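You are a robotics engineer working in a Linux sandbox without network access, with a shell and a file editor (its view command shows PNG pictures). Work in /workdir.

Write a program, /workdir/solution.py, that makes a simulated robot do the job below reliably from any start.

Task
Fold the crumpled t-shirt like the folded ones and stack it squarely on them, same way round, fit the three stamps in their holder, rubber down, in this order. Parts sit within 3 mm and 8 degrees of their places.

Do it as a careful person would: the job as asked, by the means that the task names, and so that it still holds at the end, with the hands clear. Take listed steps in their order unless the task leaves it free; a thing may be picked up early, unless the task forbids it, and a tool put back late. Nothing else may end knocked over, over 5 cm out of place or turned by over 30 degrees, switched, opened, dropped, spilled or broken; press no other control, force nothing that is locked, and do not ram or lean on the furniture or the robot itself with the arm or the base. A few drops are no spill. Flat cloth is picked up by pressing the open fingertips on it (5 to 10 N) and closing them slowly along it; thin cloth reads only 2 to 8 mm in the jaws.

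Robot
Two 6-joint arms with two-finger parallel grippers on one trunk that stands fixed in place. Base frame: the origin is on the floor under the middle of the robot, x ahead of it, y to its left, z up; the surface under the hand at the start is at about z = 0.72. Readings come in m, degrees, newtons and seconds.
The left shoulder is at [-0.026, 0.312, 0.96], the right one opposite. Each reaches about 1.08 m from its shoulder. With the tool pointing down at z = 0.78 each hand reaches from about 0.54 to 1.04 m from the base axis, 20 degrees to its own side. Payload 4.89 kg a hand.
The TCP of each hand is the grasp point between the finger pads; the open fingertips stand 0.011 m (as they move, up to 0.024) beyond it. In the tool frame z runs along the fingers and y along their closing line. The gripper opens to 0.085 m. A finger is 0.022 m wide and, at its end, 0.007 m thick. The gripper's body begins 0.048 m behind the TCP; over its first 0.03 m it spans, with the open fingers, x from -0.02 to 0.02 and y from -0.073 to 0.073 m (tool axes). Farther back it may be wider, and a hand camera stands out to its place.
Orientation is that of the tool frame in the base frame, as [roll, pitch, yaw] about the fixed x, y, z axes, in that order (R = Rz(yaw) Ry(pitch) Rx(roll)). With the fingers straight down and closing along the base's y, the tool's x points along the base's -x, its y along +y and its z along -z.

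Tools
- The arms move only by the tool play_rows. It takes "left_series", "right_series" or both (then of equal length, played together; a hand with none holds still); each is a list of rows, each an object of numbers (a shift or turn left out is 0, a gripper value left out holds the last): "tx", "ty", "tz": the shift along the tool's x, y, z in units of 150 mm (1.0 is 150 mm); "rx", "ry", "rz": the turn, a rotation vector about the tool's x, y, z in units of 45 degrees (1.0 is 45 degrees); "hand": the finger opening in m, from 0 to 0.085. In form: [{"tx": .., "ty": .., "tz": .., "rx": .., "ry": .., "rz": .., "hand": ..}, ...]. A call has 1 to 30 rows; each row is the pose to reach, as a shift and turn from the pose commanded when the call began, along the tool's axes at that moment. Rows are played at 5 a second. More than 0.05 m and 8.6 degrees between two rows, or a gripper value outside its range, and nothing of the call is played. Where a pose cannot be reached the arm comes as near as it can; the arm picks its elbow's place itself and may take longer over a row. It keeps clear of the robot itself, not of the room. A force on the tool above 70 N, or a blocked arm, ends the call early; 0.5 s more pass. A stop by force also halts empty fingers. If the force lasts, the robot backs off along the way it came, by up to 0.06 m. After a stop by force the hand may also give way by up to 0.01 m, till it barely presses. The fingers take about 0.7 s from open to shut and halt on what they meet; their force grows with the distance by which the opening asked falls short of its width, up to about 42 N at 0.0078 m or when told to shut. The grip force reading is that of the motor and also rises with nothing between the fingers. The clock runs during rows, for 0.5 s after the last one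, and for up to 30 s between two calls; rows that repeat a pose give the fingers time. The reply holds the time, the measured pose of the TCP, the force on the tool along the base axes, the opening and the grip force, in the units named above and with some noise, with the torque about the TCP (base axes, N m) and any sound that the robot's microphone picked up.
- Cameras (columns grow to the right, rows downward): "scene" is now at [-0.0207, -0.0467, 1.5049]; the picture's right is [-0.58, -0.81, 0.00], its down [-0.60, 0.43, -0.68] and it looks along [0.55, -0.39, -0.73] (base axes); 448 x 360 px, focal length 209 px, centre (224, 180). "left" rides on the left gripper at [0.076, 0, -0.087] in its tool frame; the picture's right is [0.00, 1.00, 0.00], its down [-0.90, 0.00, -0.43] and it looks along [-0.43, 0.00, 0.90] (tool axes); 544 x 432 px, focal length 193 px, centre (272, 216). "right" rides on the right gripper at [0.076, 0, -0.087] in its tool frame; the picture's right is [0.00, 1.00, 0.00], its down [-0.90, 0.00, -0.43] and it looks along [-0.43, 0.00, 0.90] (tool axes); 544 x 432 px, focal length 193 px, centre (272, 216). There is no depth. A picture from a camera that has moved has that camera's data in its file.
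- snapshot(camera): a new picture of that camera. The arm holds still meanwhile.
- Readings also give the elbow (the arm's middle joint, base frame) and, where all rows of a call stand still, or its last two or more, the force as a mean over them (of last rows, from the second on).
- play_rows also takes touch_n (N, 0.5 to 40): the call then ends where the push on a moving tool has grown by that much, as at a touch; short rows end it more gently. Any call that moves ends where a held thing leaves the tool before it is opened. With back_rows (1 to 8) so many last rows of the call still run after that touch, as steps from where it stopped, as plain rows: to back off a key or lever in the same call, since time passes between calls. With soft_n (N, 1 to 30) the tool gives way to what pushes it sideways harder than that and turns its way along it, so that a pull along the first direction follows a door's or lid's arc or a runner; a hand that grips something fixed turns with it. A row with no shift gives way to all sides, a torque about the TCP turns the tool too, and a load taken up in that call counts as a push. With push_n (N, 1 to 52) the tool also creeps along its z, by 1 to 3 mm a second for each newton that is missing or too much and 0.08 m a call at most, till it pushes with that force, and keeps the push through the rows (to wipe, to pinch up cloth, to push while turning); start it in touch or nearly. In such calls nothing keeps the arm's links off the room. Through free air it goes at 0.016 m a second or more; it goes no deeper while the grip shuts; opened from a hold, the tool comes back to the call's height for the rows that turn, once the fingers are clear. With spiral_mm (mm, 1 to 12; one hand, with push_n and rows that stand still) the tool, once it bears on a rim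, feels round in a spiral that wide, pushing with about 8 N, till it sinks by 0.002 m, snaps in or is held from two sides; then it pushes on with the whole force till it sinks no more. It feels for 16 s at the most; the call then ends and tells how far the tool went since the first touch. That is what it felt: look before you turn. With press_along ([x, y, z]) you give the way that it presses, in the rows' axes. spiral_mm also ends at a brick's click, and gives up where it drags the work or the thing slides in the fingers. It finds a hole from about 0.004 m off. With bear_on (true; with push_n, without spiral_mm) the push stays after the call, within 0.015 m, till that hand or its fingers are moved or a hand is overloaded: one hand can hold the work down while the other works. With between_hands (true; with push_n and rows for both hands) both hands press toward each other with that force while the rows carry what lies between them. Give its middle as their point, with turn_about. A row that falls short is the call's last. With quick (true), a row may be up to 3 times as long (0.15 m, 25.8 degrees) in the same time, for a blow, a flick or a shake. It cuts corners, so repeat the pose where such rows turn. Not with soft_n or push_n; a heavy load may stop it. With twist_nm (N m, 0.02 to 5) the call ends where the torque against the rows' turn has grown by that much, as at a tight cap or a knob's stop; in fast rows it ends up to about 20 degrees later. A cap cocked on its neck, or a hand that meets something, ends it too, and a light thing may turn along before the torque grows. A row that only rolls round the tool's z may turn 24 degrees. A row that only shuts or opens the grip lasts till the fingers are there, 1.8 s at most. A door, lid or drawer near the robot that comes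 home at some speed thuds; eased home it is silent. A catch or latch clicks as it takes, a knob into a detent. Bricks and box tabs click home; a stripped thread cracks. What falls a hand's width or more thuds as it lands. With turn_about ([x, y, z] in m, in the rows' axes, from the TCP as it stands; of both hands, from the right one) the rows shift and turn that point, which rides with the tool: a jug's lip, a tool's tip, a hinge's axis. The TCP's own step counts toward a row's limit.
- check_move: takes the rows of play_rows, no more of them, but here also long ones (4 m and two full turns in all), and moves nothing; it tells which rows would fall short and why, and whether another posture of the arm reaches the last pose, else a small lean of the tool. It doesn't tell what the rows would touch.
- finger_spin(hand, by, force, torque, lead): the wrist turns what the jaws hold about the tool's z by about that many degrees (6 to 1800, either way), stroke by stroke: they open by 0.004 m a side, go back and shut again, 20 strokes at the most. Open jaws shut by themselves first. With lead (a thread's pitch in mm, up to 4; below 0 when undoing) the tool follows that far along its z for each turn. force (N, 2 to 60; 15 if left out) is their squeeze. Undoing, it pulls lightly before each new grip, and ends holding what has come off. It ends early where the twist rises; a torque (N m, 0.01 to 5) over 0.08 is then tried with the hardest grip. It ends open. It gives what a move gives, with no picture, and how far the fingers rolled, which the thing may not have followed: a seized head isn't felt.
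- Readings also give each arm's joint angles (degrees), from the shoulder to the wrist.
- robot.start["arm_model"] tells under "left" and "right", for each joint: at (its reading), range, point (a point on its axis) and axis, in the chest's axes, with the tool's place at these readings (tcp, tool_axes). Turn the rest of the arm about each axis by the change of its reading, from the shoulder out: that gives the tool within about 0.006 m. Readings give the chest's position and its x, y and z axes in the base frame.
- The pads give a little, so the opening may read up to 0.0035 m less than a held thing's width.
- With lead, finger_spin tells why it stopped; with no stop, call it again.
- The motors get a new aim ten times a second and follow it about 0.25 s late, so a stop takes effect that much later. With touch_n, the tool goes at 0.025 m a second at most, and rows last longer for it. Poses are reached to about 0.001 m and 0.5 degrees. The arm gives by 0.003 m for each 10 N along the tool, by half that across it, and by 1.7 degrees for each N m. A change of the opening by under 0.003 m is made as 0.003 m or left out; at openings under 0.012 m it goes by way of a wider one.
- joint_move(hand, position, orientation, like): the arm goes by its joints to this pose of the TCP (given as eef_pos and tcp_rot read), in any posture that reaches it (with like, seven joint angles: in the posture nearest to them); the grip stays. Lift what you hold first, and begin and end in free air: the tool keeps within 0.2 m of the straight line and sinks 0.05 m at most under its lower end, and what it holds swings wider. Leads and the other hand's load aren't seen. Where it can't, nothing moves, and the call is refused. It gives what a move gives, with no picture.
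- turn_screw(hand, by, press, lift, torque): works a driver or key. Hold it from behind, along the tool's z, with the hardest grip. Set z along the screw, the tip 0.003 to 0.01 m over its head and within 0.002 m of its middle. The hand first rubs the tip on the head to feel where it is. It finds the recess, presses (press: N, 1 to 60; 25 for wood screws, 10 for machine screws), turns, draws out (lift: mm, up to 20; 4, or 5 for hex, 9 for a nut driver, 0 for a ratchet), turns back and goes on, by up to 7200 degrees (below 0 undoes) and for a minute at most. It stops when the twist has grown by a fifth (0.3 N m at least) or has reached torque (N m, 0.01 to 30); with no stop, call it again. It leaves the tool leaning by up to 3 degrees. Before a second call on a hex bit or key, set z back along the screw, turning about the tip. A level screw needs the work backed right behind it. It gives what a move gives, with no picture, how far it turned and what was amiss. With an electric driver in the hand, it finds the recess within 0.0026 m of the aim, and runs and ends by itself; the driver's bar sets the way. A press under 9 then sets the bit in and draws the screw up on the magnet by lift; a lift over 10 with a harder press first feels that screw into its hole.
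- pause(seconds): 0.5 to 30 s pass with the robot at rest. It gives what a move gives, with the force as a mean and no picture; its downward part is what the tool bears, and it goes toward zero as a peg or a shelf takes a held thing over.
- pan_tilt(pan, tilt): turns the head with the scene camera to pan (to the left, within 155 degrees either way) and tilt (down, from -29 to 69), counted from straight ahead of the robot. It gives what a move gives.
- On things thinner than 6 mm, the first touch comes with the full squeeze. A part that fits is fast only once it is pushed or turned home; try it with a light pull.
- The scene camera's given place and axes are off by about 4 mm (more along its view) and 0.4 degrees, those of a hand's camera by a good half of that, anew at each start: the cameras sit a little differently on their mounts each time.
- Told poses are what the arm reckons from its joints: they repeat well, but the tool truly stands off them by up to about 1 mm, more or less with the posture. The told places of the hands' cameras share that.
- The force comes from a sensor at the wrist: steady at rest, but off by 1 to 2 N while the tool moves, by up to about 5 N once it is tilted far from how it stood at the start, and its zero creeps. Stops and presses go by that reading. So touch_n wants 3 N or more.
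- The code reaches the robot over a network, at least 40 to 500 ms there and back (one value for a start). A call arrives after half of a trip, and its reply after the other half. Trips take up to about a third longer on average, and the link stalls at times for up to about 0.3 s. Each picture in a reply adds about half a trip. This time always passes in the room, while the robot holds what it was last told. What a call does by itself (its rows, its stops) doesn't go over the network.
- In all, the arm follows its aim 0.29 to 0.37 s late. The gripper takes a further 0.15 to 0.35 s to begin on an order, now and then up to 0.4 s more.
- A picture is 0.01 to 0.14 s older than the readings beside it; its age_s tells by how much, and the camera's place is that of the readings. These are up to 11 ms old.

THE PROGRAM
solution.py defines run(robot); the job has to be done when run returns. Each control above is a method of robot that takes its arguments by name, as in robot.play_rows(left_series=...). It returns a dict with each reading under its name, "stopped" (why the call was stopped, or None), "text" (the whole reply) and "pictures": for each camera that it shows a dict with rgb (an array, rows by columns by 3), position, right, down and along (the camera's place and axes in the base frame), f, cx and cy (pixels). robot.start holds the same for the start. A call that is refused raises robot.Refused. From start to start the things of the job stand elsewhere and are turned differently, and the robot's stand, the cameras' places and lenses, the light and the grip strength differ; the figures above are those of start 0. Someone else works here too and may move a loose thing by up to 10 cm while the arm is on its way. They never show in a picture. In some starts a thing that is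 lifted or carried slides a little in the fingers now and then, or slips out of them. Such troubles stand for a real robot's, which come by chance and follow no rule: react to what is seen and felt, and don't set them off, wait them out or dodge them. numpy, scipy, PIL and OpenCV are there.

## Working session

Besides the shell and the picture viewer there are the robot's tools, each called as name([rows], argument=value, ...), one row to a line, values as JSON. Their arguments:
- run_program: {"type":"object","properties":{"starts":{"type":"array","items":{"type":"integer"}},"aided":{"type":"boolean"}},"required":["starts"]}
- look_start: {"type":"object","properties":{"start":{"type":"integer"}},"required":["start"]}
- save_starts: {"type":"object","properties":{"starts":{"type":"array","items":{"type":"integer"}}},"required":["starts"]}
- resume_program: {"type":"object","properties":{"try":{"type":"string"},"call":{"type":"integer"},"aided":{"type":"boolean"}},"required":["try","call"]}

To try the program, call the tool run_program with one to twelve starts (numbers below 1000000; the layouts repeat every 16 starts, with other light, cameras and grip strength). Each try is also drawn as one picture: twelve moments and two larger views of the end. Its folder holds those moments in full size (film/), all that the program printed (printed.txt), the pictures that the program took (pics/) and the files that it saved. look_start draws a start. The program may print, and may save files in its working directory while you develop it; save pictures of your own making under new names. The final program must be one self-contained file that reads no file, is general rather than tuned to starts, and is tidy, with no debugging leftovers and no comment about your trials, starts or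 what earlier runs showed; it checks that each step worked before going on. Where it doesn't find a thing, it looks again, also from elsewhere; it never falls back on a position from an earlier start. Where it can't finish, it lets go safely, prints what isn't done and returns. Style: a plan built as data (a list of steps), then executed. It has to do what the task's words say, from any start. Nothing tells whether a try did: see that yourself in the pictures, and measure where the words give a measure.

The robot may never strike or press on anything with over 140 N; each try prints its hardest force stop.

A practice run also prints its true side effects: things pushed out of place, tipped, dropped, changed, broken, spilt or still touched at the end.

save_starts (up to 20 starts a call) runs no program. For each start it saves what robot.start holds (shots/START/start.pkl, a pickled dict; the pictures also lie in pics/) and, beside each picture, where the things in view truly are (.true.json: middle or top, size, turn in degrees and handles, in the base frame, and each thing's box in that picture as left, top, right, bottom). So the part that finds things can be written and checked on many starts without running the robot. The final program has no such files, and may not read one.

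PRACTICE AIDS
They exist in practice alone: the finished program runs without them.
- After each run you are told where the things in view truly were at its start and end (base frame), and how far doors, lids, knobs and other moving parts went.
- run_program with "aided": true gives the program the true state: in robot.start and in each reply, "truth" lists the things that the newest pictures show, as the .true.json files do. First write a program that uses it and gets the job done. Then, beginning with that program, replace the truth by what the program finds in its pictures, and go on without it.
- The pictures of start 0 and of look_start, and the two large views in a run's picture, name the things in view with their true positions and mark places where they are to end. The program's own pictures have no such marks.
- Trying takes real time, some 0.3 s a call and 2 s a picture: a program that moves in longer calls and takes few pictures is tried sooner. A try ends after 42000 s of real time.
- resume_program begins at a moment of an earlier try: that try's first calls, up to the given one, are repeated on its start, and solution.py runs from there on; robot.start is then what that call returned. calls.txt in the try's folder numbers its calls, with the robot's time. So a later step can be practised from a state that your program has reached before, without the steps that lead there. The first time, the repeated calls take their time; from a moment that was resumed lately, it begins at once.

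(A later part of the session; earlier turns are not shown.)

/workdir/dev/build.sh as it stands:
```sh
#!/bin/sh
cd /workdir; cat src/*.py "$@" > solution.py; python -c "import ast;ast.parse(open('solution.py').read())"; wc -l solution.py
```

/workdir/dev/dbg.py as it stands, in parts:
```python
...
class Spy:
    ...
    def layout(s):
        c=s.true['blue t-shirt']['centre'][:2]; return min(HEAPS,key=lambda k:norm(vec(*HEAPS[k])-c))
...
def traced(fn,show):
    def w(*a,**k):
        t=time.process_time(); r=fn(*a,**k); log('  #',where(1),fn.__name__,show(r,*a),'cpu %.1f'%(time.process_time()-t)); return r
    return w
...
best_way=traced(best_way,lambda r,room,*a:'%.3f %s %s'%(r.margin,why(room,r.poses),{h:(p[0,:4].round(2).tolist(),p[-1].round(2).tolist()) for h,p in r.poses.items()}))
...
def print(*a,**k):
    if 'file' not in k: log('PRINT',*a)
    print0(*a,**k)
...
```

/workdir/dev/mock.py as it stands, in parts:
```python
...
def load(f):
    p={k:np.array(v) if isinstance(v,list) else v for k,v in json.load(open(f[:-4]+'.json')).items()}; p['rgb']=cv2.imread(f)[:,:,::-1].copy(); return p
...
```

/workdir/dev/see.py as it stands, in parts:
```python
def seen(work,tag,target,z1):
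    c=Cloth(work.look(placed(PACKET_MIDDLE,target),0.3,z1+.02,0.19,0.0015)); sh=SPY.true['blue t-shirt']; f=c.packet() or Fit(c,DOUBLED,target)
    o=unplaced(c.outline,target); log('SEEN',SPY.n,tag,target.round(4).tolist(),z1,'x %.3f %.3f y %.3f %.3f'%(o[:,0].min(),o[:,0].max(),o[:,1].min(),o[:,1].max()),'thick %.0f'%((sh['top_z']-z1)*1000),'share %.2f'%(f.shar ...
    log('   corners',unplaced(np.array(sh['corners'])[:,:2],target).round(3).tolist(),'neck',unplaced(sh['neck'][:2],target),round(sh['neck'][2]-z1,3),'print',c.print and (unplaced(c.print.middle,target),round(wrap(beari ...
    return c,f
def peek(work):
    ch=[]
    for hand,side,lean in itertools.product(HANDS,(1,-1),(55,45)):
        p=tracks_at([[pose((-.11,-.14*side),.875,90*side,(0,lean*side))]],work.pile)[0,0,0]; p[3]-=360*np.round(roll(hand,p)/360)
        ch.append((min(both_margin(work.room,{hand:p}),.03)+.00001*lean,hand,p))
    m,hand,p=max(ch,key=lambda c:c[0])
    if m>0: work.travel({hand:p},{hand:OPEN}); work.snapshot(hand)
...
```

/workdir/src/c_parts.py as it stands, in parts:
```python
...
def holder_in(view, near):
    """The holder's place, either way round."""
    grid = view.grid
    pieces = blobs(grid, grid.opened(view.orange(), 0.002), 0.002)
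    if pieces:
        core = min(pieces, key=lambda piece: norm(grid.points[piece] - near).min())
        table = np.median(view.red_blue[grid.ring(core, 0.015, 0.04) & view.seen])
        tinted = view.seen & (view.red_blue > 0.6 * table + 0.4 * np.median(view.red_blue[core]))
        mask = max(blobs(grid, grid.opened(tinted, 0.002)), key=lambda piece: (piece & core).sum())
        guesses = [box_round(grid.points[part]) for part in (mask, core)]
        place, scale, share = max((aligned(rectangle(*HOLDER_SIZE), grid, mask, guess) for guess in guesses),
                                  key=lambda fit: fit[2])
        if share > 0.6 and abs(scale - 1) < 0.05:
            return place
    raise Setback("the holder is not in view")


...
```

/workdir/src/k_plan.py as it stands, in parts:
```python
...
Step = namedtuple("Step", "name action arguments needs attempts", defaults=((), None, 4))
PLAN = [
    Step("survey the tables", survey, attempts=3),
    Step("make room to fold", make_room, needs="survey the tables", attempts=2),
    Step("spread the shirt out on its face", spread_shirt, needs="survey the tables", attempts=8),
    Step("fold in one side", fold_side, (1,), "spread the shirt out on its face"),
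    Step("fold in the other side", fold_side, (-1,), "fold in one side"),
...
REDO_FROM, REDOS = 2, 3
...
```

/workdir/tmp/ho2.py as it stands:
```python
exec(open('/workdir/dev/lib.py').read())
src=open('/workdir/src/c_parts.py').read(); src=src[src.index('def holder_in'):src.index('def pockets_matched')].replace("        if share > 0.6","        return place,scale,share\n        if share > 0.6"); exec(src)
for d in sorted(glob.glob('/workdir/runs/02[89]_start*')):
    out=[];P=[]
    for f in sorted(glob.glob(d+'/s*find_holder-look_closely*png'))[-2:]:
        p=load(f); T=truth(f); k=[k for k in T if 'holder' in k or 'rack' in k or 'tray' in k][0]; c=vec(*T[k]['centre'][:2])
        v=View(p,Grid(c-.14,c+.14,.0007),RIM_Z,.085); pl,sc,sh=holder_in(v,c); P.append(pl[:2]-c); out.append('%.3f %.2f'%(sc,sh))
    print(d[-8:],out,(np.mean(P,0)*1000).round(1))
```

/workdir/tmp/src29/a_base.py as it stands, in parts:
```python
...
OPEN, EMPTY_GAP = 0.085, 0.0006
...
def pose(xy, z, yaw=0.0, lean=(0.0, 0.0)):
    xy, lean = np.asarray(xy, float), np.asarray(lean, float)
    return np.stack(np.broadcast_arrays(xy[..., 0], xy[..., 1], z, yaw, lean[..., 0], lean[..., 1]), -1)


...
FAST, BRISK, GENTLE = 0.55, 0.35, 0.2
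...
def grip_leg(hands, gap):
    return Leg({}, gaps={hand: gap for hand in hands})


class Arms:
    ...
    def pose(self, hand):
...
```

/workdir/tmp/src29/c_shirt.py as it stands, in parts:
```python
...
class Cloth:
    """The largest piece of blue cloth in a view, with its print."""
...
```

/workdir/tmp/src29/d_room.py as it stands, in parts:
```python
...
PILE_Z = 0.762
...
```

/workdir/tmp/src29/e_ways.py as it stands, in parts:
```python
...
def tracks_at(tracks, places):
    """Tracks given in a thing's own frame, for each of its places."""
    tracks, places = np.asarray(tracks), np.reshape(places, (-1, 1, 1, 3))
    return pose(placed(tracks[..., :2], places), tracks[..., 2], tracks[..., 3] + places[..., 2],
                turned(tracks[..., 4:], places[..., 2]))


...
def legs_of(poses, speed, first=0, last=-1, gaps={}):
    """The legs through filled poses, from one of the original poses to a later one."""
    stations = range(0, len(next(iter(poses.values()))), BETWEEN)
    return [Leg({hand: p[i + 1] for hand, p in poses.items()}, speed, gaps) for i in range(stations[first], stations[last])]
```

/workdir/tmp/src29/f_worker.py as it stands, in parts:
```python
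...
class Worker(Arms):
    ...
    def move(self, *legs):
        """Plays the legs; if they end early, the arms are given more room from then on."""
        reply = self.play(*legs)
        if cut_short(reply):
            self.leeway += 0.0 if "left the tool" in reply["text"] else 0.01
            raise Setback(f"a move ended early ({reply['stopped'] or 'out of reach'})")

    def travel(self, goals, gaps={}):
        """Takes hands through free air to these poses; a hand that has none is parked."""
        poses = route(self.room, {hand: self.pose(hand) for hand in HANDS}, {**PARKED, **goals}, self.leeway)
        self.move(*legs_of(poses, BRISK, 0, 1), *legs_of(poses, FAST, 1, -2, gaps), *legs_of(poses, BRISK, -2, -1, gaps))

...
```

View /workdir/tmp/a.png

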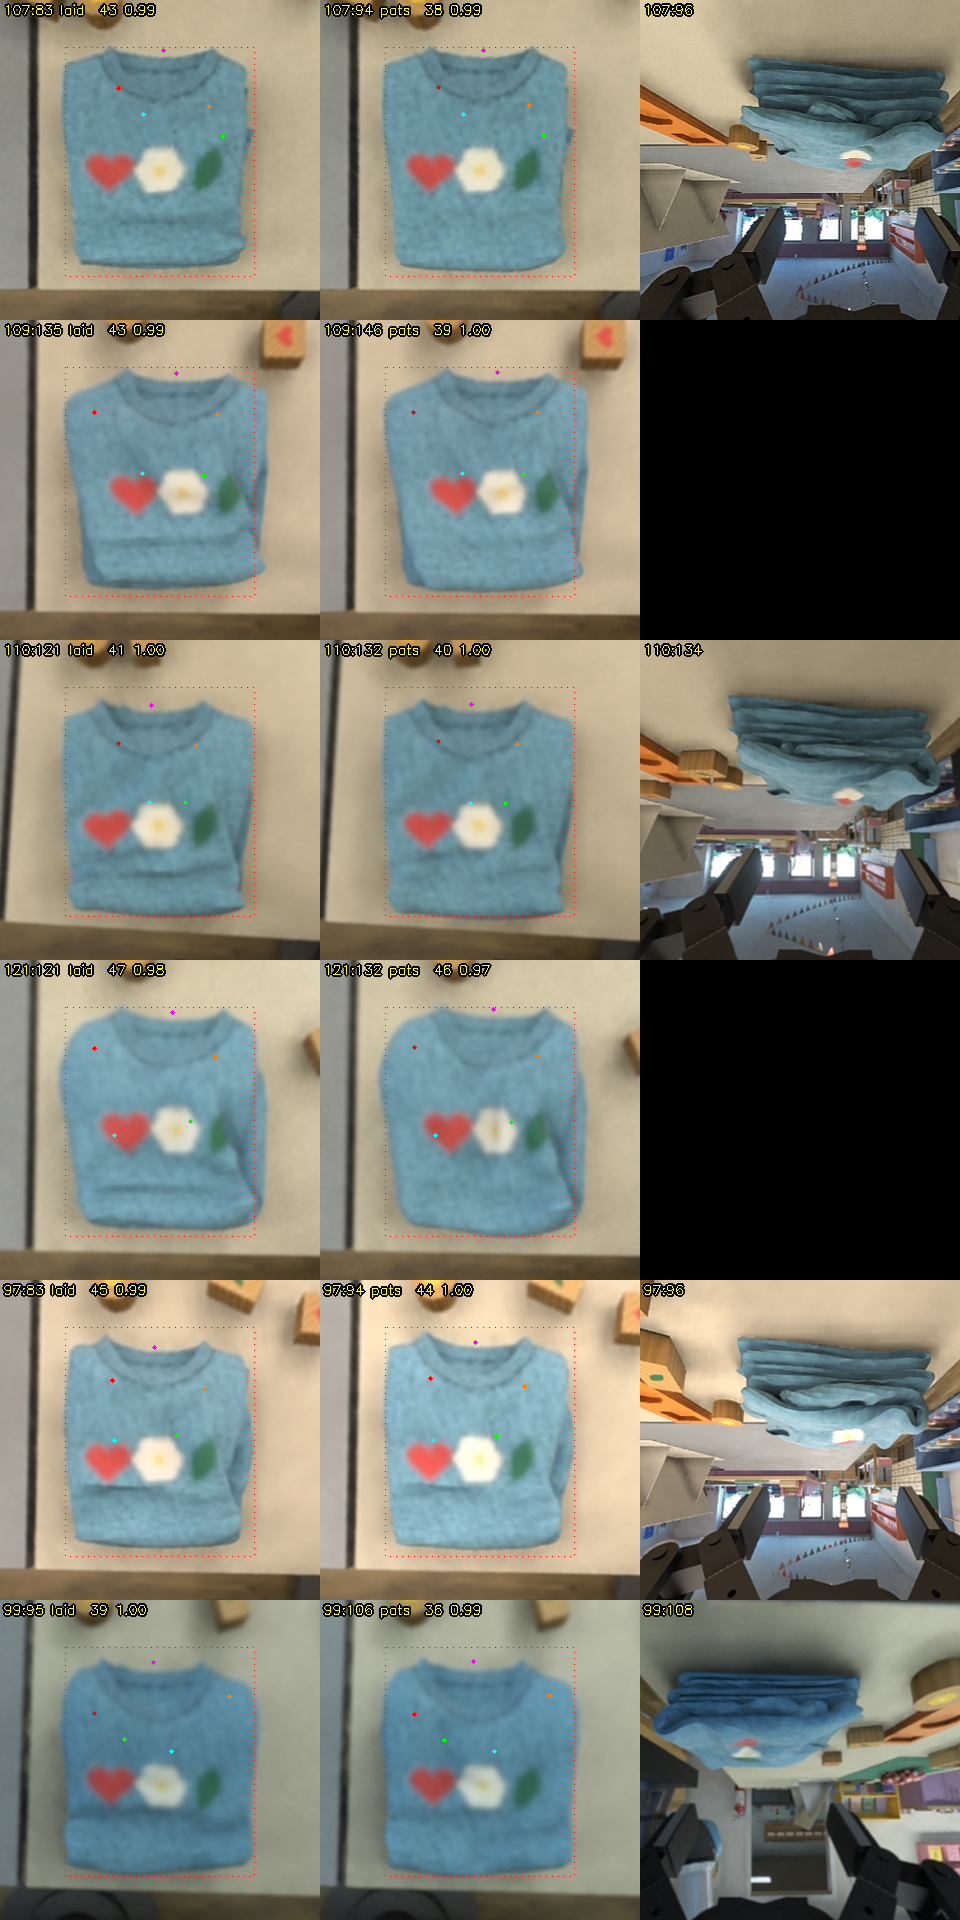

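```bash
cd /workdir; python -c "
import json,glob
f=sorted(glob.glob('runs/028_start99/true*.json'))[-1]; T=json.load(open(f))
for k,v in T.items(): print(k,{a:b for a,b in v.items() if a not in('name','box')})"
```

```text
blue t-shirt {'centre': [0.364, -0.144, 0.777], 'corners': [[0.476, -0.06, 0.769], [0.274, -0.059, 0.79], [0.281, -0.236, 0.78], [0.468, -0.237, 0.766]], 'top_z': 0.798, 'own_corners': [[0.424, -0.08, 0.766], [0.447, -0.215, 0.766], [0.399, -0.111, 0.782], [0.39, -0.162, 0.778]], 'lies_open': 0.27, 'neck': [0.479, -0.138, 0.763]}
square stamp {'centre': [0.655, -0.076, 0.742], 'size': [0.044, 0.044, 0.032], 'yaw': 90.0, 'tilt': 0, 'foot_top_z': [0.726, 0.758]}
round stamp {'centre': [0.655, -0.155, 0.742], 'size': [0.048, 0.048, 0.032], 'yaw': -86.0, 'tilt': 0, 'foot_top_z': [0.726, 0.758]}
oblong stamp {'centre': [0.571, -0.22, 0.736], 'size': [0.03, 0.056, 0.032], 'yaw': 106.0, 'tilt': 0, 'foot_top_z': [0.72, 0.752]}
folded blue t-shirt {'centre': [0.383, -0.147, 0.751], 'size': [0.189, 0.229, 0.021], 'yaw': -89.0, 'tilt': 0, 'foot_top_z': [0.741, 0.762]}
forme leaflet {'centre': [1.021, 0.365, 0.853], 'size': [0.42, 0.193, 0.265], 'yaw': 90.0, 'tilt': 0, 'foot_top_z': [0.72, 0.985]}
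gift crate {'centre': [0.985, -0.26, 0.741], 'size': [0.248, 0.291, 0.042], 'yaw': 90.0, 'tilt': 0, 'foot_top_z': [0.72, 0.762]}
```

```bash
cd /workdir; sed -i "s/k=\[k for k in T if 'holder' in k or 'rack' in k or 'tray' in k\]\[0\]; c=vec(\*T\[k\]\['centre'\]\[:2\])/c=p['position'][:2]/" tmp/ho2.py; sed -i "s/P.append(pl\[:2\]-c)/P.append(pl[:2])/" tmp/ho2.py; python tmp/ho2.py; grep -h "find_holder agreed_place" runs/02[89]*/log.txt | cut -c1-70
cat > dev/e23.py <<'E'

CAP=135; REDOS=1
def laid(work): seen(work,'laid',work.pile,PILE_Z)
def patted(work): seen(work,'pats',work.pile,PILE_Z)
def strokes(work,spots,yaw,h):
    track=[pose(spot,PILE_Z+height,yaw) for spot in spots for height in (0.072,0.04,h,0.072)]
    way=best_way(work.room,tracks_at([track[-1],*track],work.pile))
    work.travel({hand:poses[0] for hand,poses in way.poses.items()},dict.fromkeys(way.poses,0.0))
    for i in range(len(spots)):
        g=dict.fromkeys(way.poses,0.0)
        work.move(*legs_of(way.poses,GENTLE,4*i,4*i+1,g),grip_leg(way.poses,0.0),*legs_of(way.poses,.12,4*i+1,4*i+2),*legs_of(way.poses,.05,4*i+2,4*i+3))
        work.move(grip_leg(way.poses,OPEN),*legs_of(way.poses,GENTLE,4*i+3,4*i+4))
def across(work): strokes(work,[(-.18,0),(-.125,0),(-.075,0)],0,.02); seen(work,'across',work.pile,PILE_Z)
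def along(work): strokes(work,[(-.14,0),(-.14,.05),(-.14,-.05)],90,.02); seen(work,'along',work.pile,PILE_Z)
def both(work):
    for f in (across,along)[::1 if SPY.layout() in (0,1,10) else -1]: f(work)
    peek(work)
names=[s.name for s in PLAN]
PLAN.insert(names.index('check the stack'),Step('strokes',both,needs='stack the shirt on the pile',attempts=1))
PLAN.insert(names.index('check the stack'),Step('see2',patted,needs='stack the shirt on the pile',attempts=1))
PLAN.insert(names.index('square it up'),Step('see1',laid,needs='stack the shirt on the pile',attempts=1))
Cloth.collar_aside=traced(Cloth.collar_aside,lambda r,*a:'%.3f'%r)
E
sh dev/build.sh dev/dbg.py dev/see.py dev/e23.py; cat dev/mockall.sh; NOISE=1 SEED=3 sh dev/mockall.sh 0 1
```

```text
start107 ['1.007 1.00', '1.009 1.00'] [655.2 550.9]
start109 ['1.021 1.00', '1.021 1.00'] [604.6 699.5]
start110 ['1.019 1.00', '1.021 1.00'] [604.5 599.7]
start121 ['1.024 1.00', '1.026 1.00'] [604.1 699.5]
_start97 ['0.994 1.00', '0.995 1.00'] [604.6 599.2]
_start99 ['0.999 1.00', '1.000 1.00'] [ 653.5 -150.5]
start102 ['1.002 1.00', '1.005 1.00'] [533.8 391.4]
start121 ['1.023 1.00', '1.025 1.00'] [604.  699.4]
_start15 ['1.012 1.00', '1.013 1.00'] [605.1 600.2]
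_start92 ['0.998 0.99', '0.997 0.98'] [655.4 649.3]
_start97 ['0.993 1.00', '0.994 1.00'] [604.6 599.2]
_start99 ['0.998 1.00', '1.000 1.00'] [ 653.4 -150.5]
  # find_holder agreed_place [0.6552, 0.551, 0.2619] from [[0.6559, 0.
  # find_holder agreed_place [0.6046, 0.6995, 359.9518] from [[0.602, 
  # find_holder agreed_place [0.6046, 0.6994, 359.9373] from [[0.602, 
  # find_holder agreed_place [0.6044, 0.5997, 359.8176] from [[0.6045,
  # find_holder agreed_place [0.6045, 0.5997, 359.8208] from [[0.6046,
  # find_holder agreed_place [0.604, 0.6995, -0.1272] from [[0.6033, 0
  # find_holder agreed_place [0.604, 0.6994, 359.9587] from [[0.6032, 
  # find_holder agreed_place [0.6045, 0.5993, 360.0504] from [[0.6085,
  # find_holder agreed_place [0.6535, -0.1506, 359.9816] from [[0.6541
  # find_holder agreed_place [0.5337, 0.3915, 44.9969] from [[0.5368, 
  # find_holder agreed_place [0.6041, 0.6995, 359.9291] from [[0.6035,
  # find_holder agreed_place [0.6052, 0.6001, 359.9529] from [[0.6059,
  # find_holder agreed_place [0.6555, 0.6494, 359.9158] from [[0.6536,
  # find_holder agreed_place [0.6046, 0.5992, 360.0944] from [[0.6086,
  # find_holder agreed_place [0.6535, -0.1504, 360.0423] from [[0.6543
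2202 solution.py
cd /workdir; printf '%s\n' ${@:-0 1 3 4 5 6 8 9 10 11 13 14} | xargs -P2 -I{} sh -c 'timeout 560 python dev/mock.py {} > tmp/mock{}.out 2>&1'
for L in ${@:-0 1 3 4 5 6 8 9 10 11 13 14}; do echo "== $L $(grep best_way tmp/mock$L/log.txt | head -16| awk '{printf "%s:%s ",substr($2,1,5),$4*1000}') $(grep -c WARN tmp/mock$L/log.txt)W $(grep -o ' t [0-9.]*' tmp/mock$L/log.txt | tail -1)"; grep -E 'PRINT|Error' tmp/mock$L/log.txt | grep -v 'All steps' | uniq | head -3 | cut -c1-150; done
== 0 draw_:31 broad:71 lay_f:30 first:40 first:17 first:6 pat_d:72 strok:87 strok:84 stamp:103 stamp:118 stamp:108  0W  t 351.4
== 1 draw_:47 broad:24 lay_f:22 first:24 first:-1 first:23 squar:61 pat_d:18 strok:22 strok:27 stamp:77 stamp:118 stamp:103  0W  t 351.8
```

```bash
cd /workdir; sed -i 's/abs(scale - 1) < 0.05/abs(scale - 1) < 0.07/' src/c_parts.py; sh dev/build.sh dev/dbg.py dev/see.py dev/e23.py
```

```text
2202 solution.py
```

run_program(starts=[112,117,131,138,139,129], aided=true)

```text
start 112: the program ran to its end; ended at 510 s after 207 calls; force stops 0; side effects: none; picture: runs/030_start112/film.png
truly, at the start (base frame, m): blue t-shirt middle [0.462, -0.886, 0.755], its own corners (two of the hem, then the upper outer ends) [[0.417, -0.899, 0.723], [0.459, -0.899, 0.721], [0.518, -0.95, 0.721], [0.425, -0.788, 0.721]], the middle of its top edge [0.512, -0.863, 0.726], 20% lying open; square stamp middle [0.444, -0.35, 0.736], turned 171.0 degrees; round stamp middle [0.57, -0.093, 0.736], turned -84.0 degrees; oblong stamp middle [0.559, -0.271, 0.736], turned -21.0 degrees; folded blue t-shirt middle [0.376, -0.15, 0.751], turned -89.0 degrees; folded blue t-shirt middle [0.387, -0.157, 0.73], turned -91.0 degrees
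truly, at the end (base frame, m): blue t-shirt middle [0.37, -0.143, 0.776], its own corners (two of the hem, then the upper outer ends) [[0.442, -0.082, 0.769], [0.467, -0.176, 0.766], [0.385, -0.141, 0.768], [0.388, -0.082, 0.781]], the middle of its top edge [0.485, -0.145, 0.763], 28% lying open; square stamp middle [0.654, -0.075, 0.742], turned 180.0 degrees; round stamp middle [0.655, -0.155, 0.742], turned -83.0 degrees; oblong stamp middle [0.655, -0.23, 0.742], turned -90.0 degrees
fit the square stamp: the square stamp is not where it was seen
All steps are done.

start 117: the program ran to its end; ended at 723 s after 235 calls; force stops 0; side effects: pt tee is still touched; picture: runs/030_start117/film.png
truly, at the start (base frame, m): blue t-shirt middle [0.376, -0.895, 0.755], its own corners (two of the hem, then the upper outer ends) [[0.33, -0.886, 0.723], [0.367, -0.905, 0.721], [0.397, -0.978, 0.721], [0.388, -0.792, 0.721]], the middle of its top edge [0.431, -0.898, 0.726], 20% lying open; square stamp middle [0.674, -0.326, 0.736], turned 61.0 degrees; round stamp middle [0.574, -0.062, 0.736], turned -96.0 degrees; oblong stamp middle [0.574, -0.209, 0.736], turned 69.0 degrees; folded blue t-shirt middle [0.383, -0.147, 0.751], turned -89.0 degrees; folded blue t-shirt middle [0.394, -0.154, 0.73], turned -91.0 degrees
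truly, at the end (base frame, m): blue t-shirt middle [0.395, 0.24, 0.732], its own corners (two of the hem, then the upper outer ends) [[0.305, 0.254, 0.74], [0.287, 0.194, 0.737], [0.375, 0.267, 0.734], [0.348, 0.247, 0.742]], the middle of its top edge [0.287, 0.227, 0.722], 26% lying open; square stamp middle [0.674, -0.326, 0.736], turned 61.0 degrees; round stamp middle [0.574, -0.062, 0.736], turned -96.0 degrees; oblong stamp middle [0.574, -0.209, 0.736], turned 69.0 degrees; folded blue t-shirt middle [0.383, -0.147, 0.751], turned -89.0 degrees; folded blue t-shirt middle [0.394, -0.154, 0.73], turned -91.0 degrees
check the stack: a part of the shirt sticks out
CRASH

start 131: the program ran to its end; ended at 682 s after 232 calls; force stops 0; side effects: pt tee is still touched; picture: runs/030_start131/film.png
truly, at the start (base frame, m): blue t-shirt middle [0.429, -0.774, 0.755], its own corners (two of the hem, then the upper outer ends) [[0.385, -0.789, 0.723], [0.427, -0.787, 0.721], [0.488, -0.835, 0.721], [0.388, -0.678, 0.721]], the middle of its top edge [0.478, -0.749, 0.727], 21% lying open; square stamp middle [0.573, -0.381, 0.736], turned 99.0 degrees; round stamp middle [0.568, -0.068, 0.736], turned -85.0 degrees; oblong stamp middle [0.571, -0.22, 0.736], turned 106.0 degrees; folded blue t-shirt middle [0.383, -0.147, 0.751], turned -89.0 degrees; folded blue t-shirt middle [0.394, -0.154, 0.73], turned -91.0 degrees
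truly, at the end (base frame, m): blue t-shirt middle [0.454, 0.372, 0.735], its own corners (two of the hem, then the upper outer ends) [[0.368, 0.558, 0.728], [0.422, 0.4, 0.722], [0.424, 0.141, 0.749], [0.485, 0.541, 0.721]], the middle of its top edge [0.442, 0.326, 0.721], 31% lying open; round stamp middle [0.573, -0.058, 0.744], turned -126.0 degrees; folded blue t-shirt middle [0.383, -0.147, 0.751], turned -89.0 degrees
check the stack: the shirt has come unfolded on the pile
CRASH

start 138: the program ran to its end; ended at 596 s after 237 calls; force stops 0; side effects: none; picture: runs/030_start138/film.png
truly, at the start (base frame, m): blue t-shirt middle [0.344, -0.027, 0.755], its own corners (two of the hem, then the upper outer ends) [[0.298, -0.021, 0.723], [0.336, -0.037, 0.721], [0.371, -0.108, 0.721], [0.35, 0.078, 0.721]], the middle of its top edge [0.399, -0.026, 0.726], 21% lying open; square stamp middle [0.608, 0.462, 0.736], turned 132.0 degrees; round stamp middle [0.467, 0.739, 0.736], turned -77.0 degrees; oblong stamp middle [0.465, 0.614, 0.736], turned -21.0 degrees; folded blue t-shirt middle [0.283, 0.653, 0.751], turned -89.0 degrees; folded blue t-shirt middle [0.294, 0.646, 0.73], turned -91.0 degrees
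truly, at the end (base frame, m): blue t-shirt middle [0.275, 0.657, 0.776], its own corners (two of the hem, then the upper outer ends) [[0.346, 0.678, 0.77], [0.339, 0.589, 0.768], [0.305, 0.624, 0.767], [0.289, 0.704, 0.774]], the middle of its top edge [0.4, 0.671, 0.763], 30% lying open; square stamp middle [0.555, 0.723, 0.742], turned 90.0 degrees; round stamp middle [0.555, 0.646, 0.742], turned -77.0 degrees; oblong stamp middle [0.554, 0.571, 0.742], turned -90.0 degrees
All steps are done.

start 139: the program ran to its end; ended at 431 s after 184 calls; force stops 0; side effects: none; picture: runs/030_start139/film.png
truly, at the start (base frame, m): blue t-shirt middle [0.424, -0.176, 0.755], its own corners (two of the hem, then the upper outer ends) [[0.379, -0.186, 0.723], [0.421, -0.189, 0.721], [0.477, -0.243, 0.721], [0.394, -0.076, 0.721]], the middle of its top edge [0.476, -0.156, 0.726], 21% lying open; square stamp middle [0.606, 0.388, 0.736], turned -104.0 degrees; round stamp middle [0.565, 0.624, 0.736], turned -83.0 degrees; oblong stamp middle [0.572, 0.698, 0.736], turned 159.0 degrees; folded blue t-shirt middle [0.38, 0.557, 0.751], turned -90.0 degrees; folded blue t-shirt middle [0.391, 0.549, 0.73], turned -92.0 degrees
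truly, at the end (base frame, m): blue t-shirt middle [0.377, 0.555, 0.775], its own corners (two of the hem, then the upper outer ends) [[0.453, 0.608, 0.772], [0.455, 0.516, 0.764], [0.399, 0.526, 0.775], [0.41, 0.587, 0.769]], the middle of its top edge [0.5, 0.546, 0.759], 28% lying open; square stamp middle [0.656, 0.624, 0.742], turned -90.0 degrees; round stamp middle [0.655, 0.545, 0.742], turned -82.0 degrees; oblong stamp middle [0.656, 0.472, 0.742], turned 90.0 degrees
All steps are done.

start 129: the program ran to its end; ended at 399 s after 174 calls; force stops 0; side effects: none; picture: runs/030_start129/film.png
truly, at the start (base frame, m): blue t-shirt middle [0.362, -0.058, 0.755], its own corners (two of the hem, then the upper outer ends) [[0.321, -0.079, 0.723], [0.362, -0.072, 0.721], [0.43, -0.11, 0.721], [0.308, 0.031, 0.721]], the middle of its top edge [0.407, -0.027, 0.727], 21% lying open; square stamp middle [0.479, 0.431, 0.736], turned 176.0 degrees; round stamp middle [0.515, 0.659, 0.736], turned -97.0 degrees; oblong stamp middle [0.515, 0.524, 0.736], turned 156.0 degrees; folded blue t-shirt middle [0.333, 0.603, 0.751], turned -89.0 degrees; folded blue t-shirt middle [0.344, 0.596, 0.73], turned -91.0 degrees
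truly, at the end (base frame, m): blue t-shirt middle [0.323, 0.61, 0.775], its own corners (two of the hem, then the upper outer ends) [[0.406, 0.699, 0.764], [0.397, 0.556, 0.765], [0.334, 0.585, 0.769], [0.376, 0.641, 0.772]], the middle of its top edge [0.44, 0.614, 0.763], 28% lying open; square stamp middle [0.604, 0.675, 0.742], turned -180.0 degrees; round stamp middle [0.605, 0.595, 0.742], turned -96.0 degrees; oblong stamp middle [0.605, 0.52, 0.742], turned 90.0 degrees
All steps are done.
```

```bash
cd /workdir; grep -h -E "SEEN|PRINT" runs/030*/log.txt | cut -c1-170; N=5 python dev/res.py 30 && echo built
```

```text
SEEN 100 laid [0.4822, -0.1443, 1.5951] 0.762 x -0.217 -0.005 y -0.107 0.089 thick 40 share 0.99 fit [-0.002 -0.015] -4.2 [0.376, -0.15, 0.751] -89.0
SEEN 119 pats [0.4822, -0.1443, 1.5951] 0.762 x -0.215 0.005 y -0.086 0.107 thick 40 share 0.99 fit [0.004 0.012] 1.2 [0.376, -0.15, 0.751] -89.0
SEEN 128 along [0.4822, -0.1443, 1.5951] 0.762 x -0.218 0.004 y -0.092 0.104 thick 36 share 0.99 fit [0.004 0.007] 0.5 [0.376, -0.15, 0.751] -89.0
SEEN 137 across [0.4822, -0.1443, 1.5951] 0.762 x -0.217 0.004 y -0.093 0.101 thick 36 share 1.00 fit [0.004 0.004] -0.2 [0.376, -0.15, 0.751] -89.0
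PRINT fit the square stamp: the square stamp is not where it was seen
PRINT All steps are done.
SEEN 100 laid [0.4923, -0.1428, 1.6772] 0.762 x -0.213 0.002 y -0.095 0.101 thick 39 share 0.96 fit [0.007 0.   ] -0.2 [0.383, -0.147, 0.751] -89.0
SEEN 111 pats [0.4923, -0.1428, 1.6772] 0.762 x -0.213 0.002 y -0.095 0.101 thick 37 share 0.96 fit [0.007 0.002] 0.3 [0.383, -0.147, 0.751] -89.0
SEEN 120 along [0.4923, -0.1428, 1.6772] 0.762 x -0.213 0.003 y -0.096 0.101 thick 46 share 0.74 fit [0.04  0.008] 2.6 [0.383, -0.147, 0.751] -89.0
SEEN 129 across [0.4923, -0.1428, 1.6772] 0.762 x -0.213 0.005 y -0.101 0.096 thick 45 share 0.89 fit [0.034 0.006] 3.0 [0.383, -0.147, 0.751] -89.0
PRINT check the stack: a part of the shirt sticks out
SEEN 83 laid [0.441, 0.6071, 1.5538] 0.762 x -0.216 -0.001 y -0.089 0.111 thick 40 share 0.97 fit [0.004 0.007] 0.1 [0.333, 0.603, 0.751] -89.0
SEEN 94 pats [0.441, 0.6071, 1.5538] 0.762 x -0.216 0.000 y -0.089 0.111 thick 37 share 0.97 fit [0.004 0.007] 0.2 [0.333, 0.603, 0.751] -89.0
SEEN 103 along [0.441, 0.6071, 1.5538] 0.762 x -0.220 -0.001 y -0.089 0.110 thick 43 share 0.96 fit [0.002 0.014] 4.0 [0.333, 0.603, 0.751] -89.0
SEEN 112 across [0.441, 0.6071, 1.5538] 0.762 x -0.220 0.001 y -0.090 0.110 thick 39 share 0.96 fit [0.001 0.011] 3.0 [0.333, 0.603, 0.751] -89.0
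PRINT All steps are done.
SEEN 93 laid [0.4932, -0.1411, 1.8821] 0.762 x -0.215 0.008 y -0.094 0.156 thick 44 share 0.85 fit [0.009 0.007] 0.8 [0.383, -0.147, 0.751] -89.0
SEEN 112 pats [0.4932, -0.1411, 1.8821] 0.762 x -0.215 0.004 y -0.103 0.132 thick 48 share 0.84 fit [ 0.008 -0.007] -2.5 [0.383, -0.147, 0.751] -89.0
SEEN 121 along [0.4932, -0.1411, 1.8821] 0.762 x -0.215 0.005 y -0.103 0.134 thick 50 share 0.78 fit [-0.004 -0.004] 0.2 [0.383, -0.147, 0.751] -89.0
SEEN 130 across [0.4932, -0.1411, 1.8821] 0.762 x -0.215 0.006 y -0.105 0.133 thick 49 share 0.74 fit [ 0.029 -0.003] 2.1 [0.383, -0.147, 0.751] -89.0
PRINT check the stack: the shirt has come unfolded on the pile
SEEN 147 laid [0.3912, 0.6563, 1.0395] 0.762 x -0.214 0.003 y -0.108 0.091 thick 47 share 0.98 fit [ 0.004 -0.011] -3.9 [0.283, 0.653, 0.751] -89.0
SEEN 158 pats [0.3912, 0.6563, 1.0395] 0.762 x -0.219 0.005 y -0.106 0.092 thick 44 share 0.95 fit [ 0.004 -0.014] -4.8 [0.283, 0.653, 0.751] -89.0
SEEN 167 along [0.3912, 0.6563, 1.0395] 0.762 x -0.221 0.009 y -0.106 0.092 thick 43 share 0.97 fit [ 0.003 -0.005] -0.8 [0.283, 0.653, 0.751] -89.0
SEEN 176 across [0.3912, 0.6563, 1.0395] 0.762 x -0.221 0.005 y -0.100 0.101 thick 48 share 0.95 fit [0.004 0.007] 2.0 [0.283, 0.653, 0.751] -89.0
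PRINT All steps are done.
SEEN 83 laid [0.4854, 0.5565, -0.1764] 0.762 x -0.214 -0.000 y -0.104 0.085 thick 40 share 0.98 fit [ 0.003 -0.014] -3.2 [0.38, 0.557, 0.751] -90.0
SEEN 102 pats [0.4854, 0.5565, -0.1764] 0.762 x -0.217 0.003 y -0.092 0.090 thick 45 share 0.99 fit [ 0.005 -0.002] -0.4 [0.38, 0.557, 0.751] -90.0
SEEN 111 along [0.4854, 0.5565, -0.1764] 0.762 x -0.214 0.001 y -0.095 0.088 thick 45 share 0.98 fit [ 0.007 -0.009] -3.2 [0.38, 0.557, 0.751] -90.0
SEEN 120 across [0.4854, 0.5565, -0.1764] 0.762 x -0.214 0.003 y -0.095 0.088 thick 43 share 0.98 fit [ 0.007 -0.006] -1.9 [0.38, 0.557, 0.751] -90.0
PRINT All steps are done.
built
```

View /workdir/tmp/a.png

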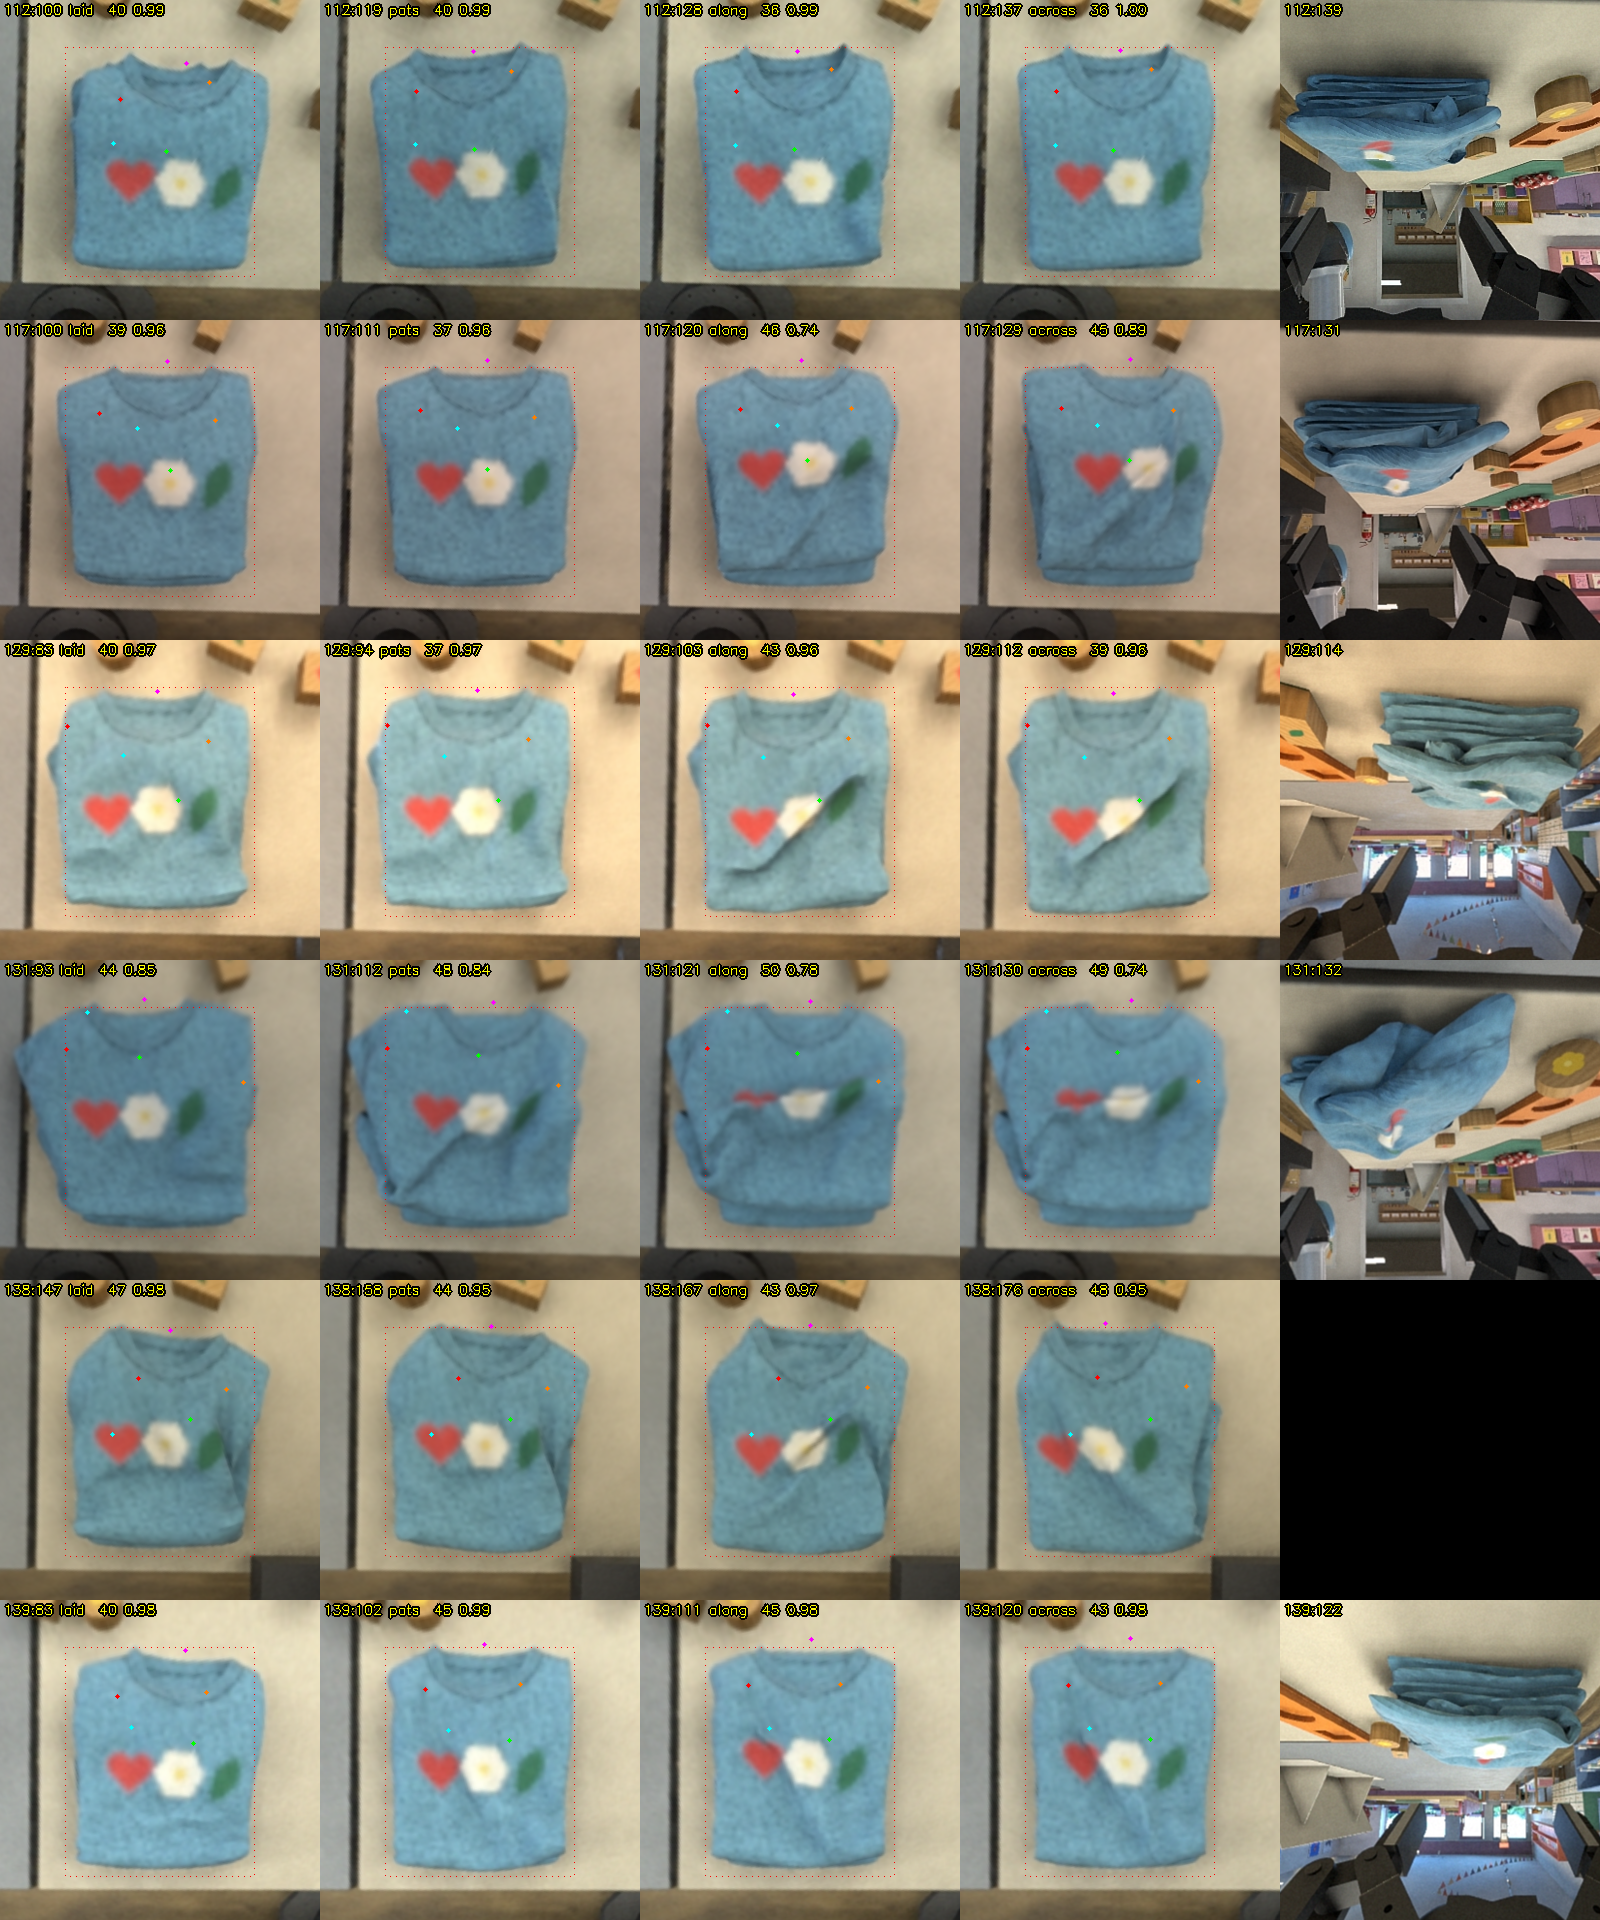

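```bash
cd /workdir; cat dev/seq.py; N=10 K=.003 python dev/seq.py 30 131 129 138 && echo built
```

```text
# seq.py run start [start..]: top views of the shirt at each look
exec(open('/workdir/dev/lib.py').read())
run=int(sys.argv[1]); ims=[]; N=int(os.environ.get('N',8)); K=float(os.environ.get('K',.003)); A=int(os.environ.get('A',0)); B=int(os.environ.get('B',999))
for L in sys.argv[2:]:
    fs=[f for f in sorted(set(shot(run,L,'find_shirt')+shot(run,L,'stack_shirt-look')+shot(run,L,'on_pile'))) if A<=int(os.path.basename(f)[1:4])<=B]; row=[]
    lg=open(f'/workdir/runs/{run:03d}_start{L}/log.txt').read().split('\n')
    for f in fs:
        p=load(f); n=int(os.path.basename(f)[1:4])
        if 'own' in p: c=(p['own'][:,:2].max(0)+p['own'][:,:2].min(0))/2
        else: c=(p['position']+p['along']*(p['position'][2]-.72)/-p['along'][2])[:2]+0; c=c+unit(p['position'][:2]-c)*.15
        g=Grid(c-.34,c+.34,K); v=View(p,g,.728); im=up(v.rgb)
        i=next(k for k,l in enumerate(lg) if l.startswith('%d snap'%n)); nx=''
        for l in lg[i+1:]:
            if 'best_way' in l: nx=l.split()[1]
            if l[:1].isdigit(): break
        if 'own' in p:
            for q,col in zip(p['own'],((255,0,0),(255,128,0),(0,255,0),(0,255,255),(255,0,255))): dots(im,g,q[:2],col,1,2)
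        row.append(label(label(im,'%s:%d %s'%(L,n,nx)),'%.2f %.2f'%tuple(c),im.shape[0]-5))
    while len(row)%N: row.append(row[0]*0)
    ims+=row
save(ims,N)
built
```

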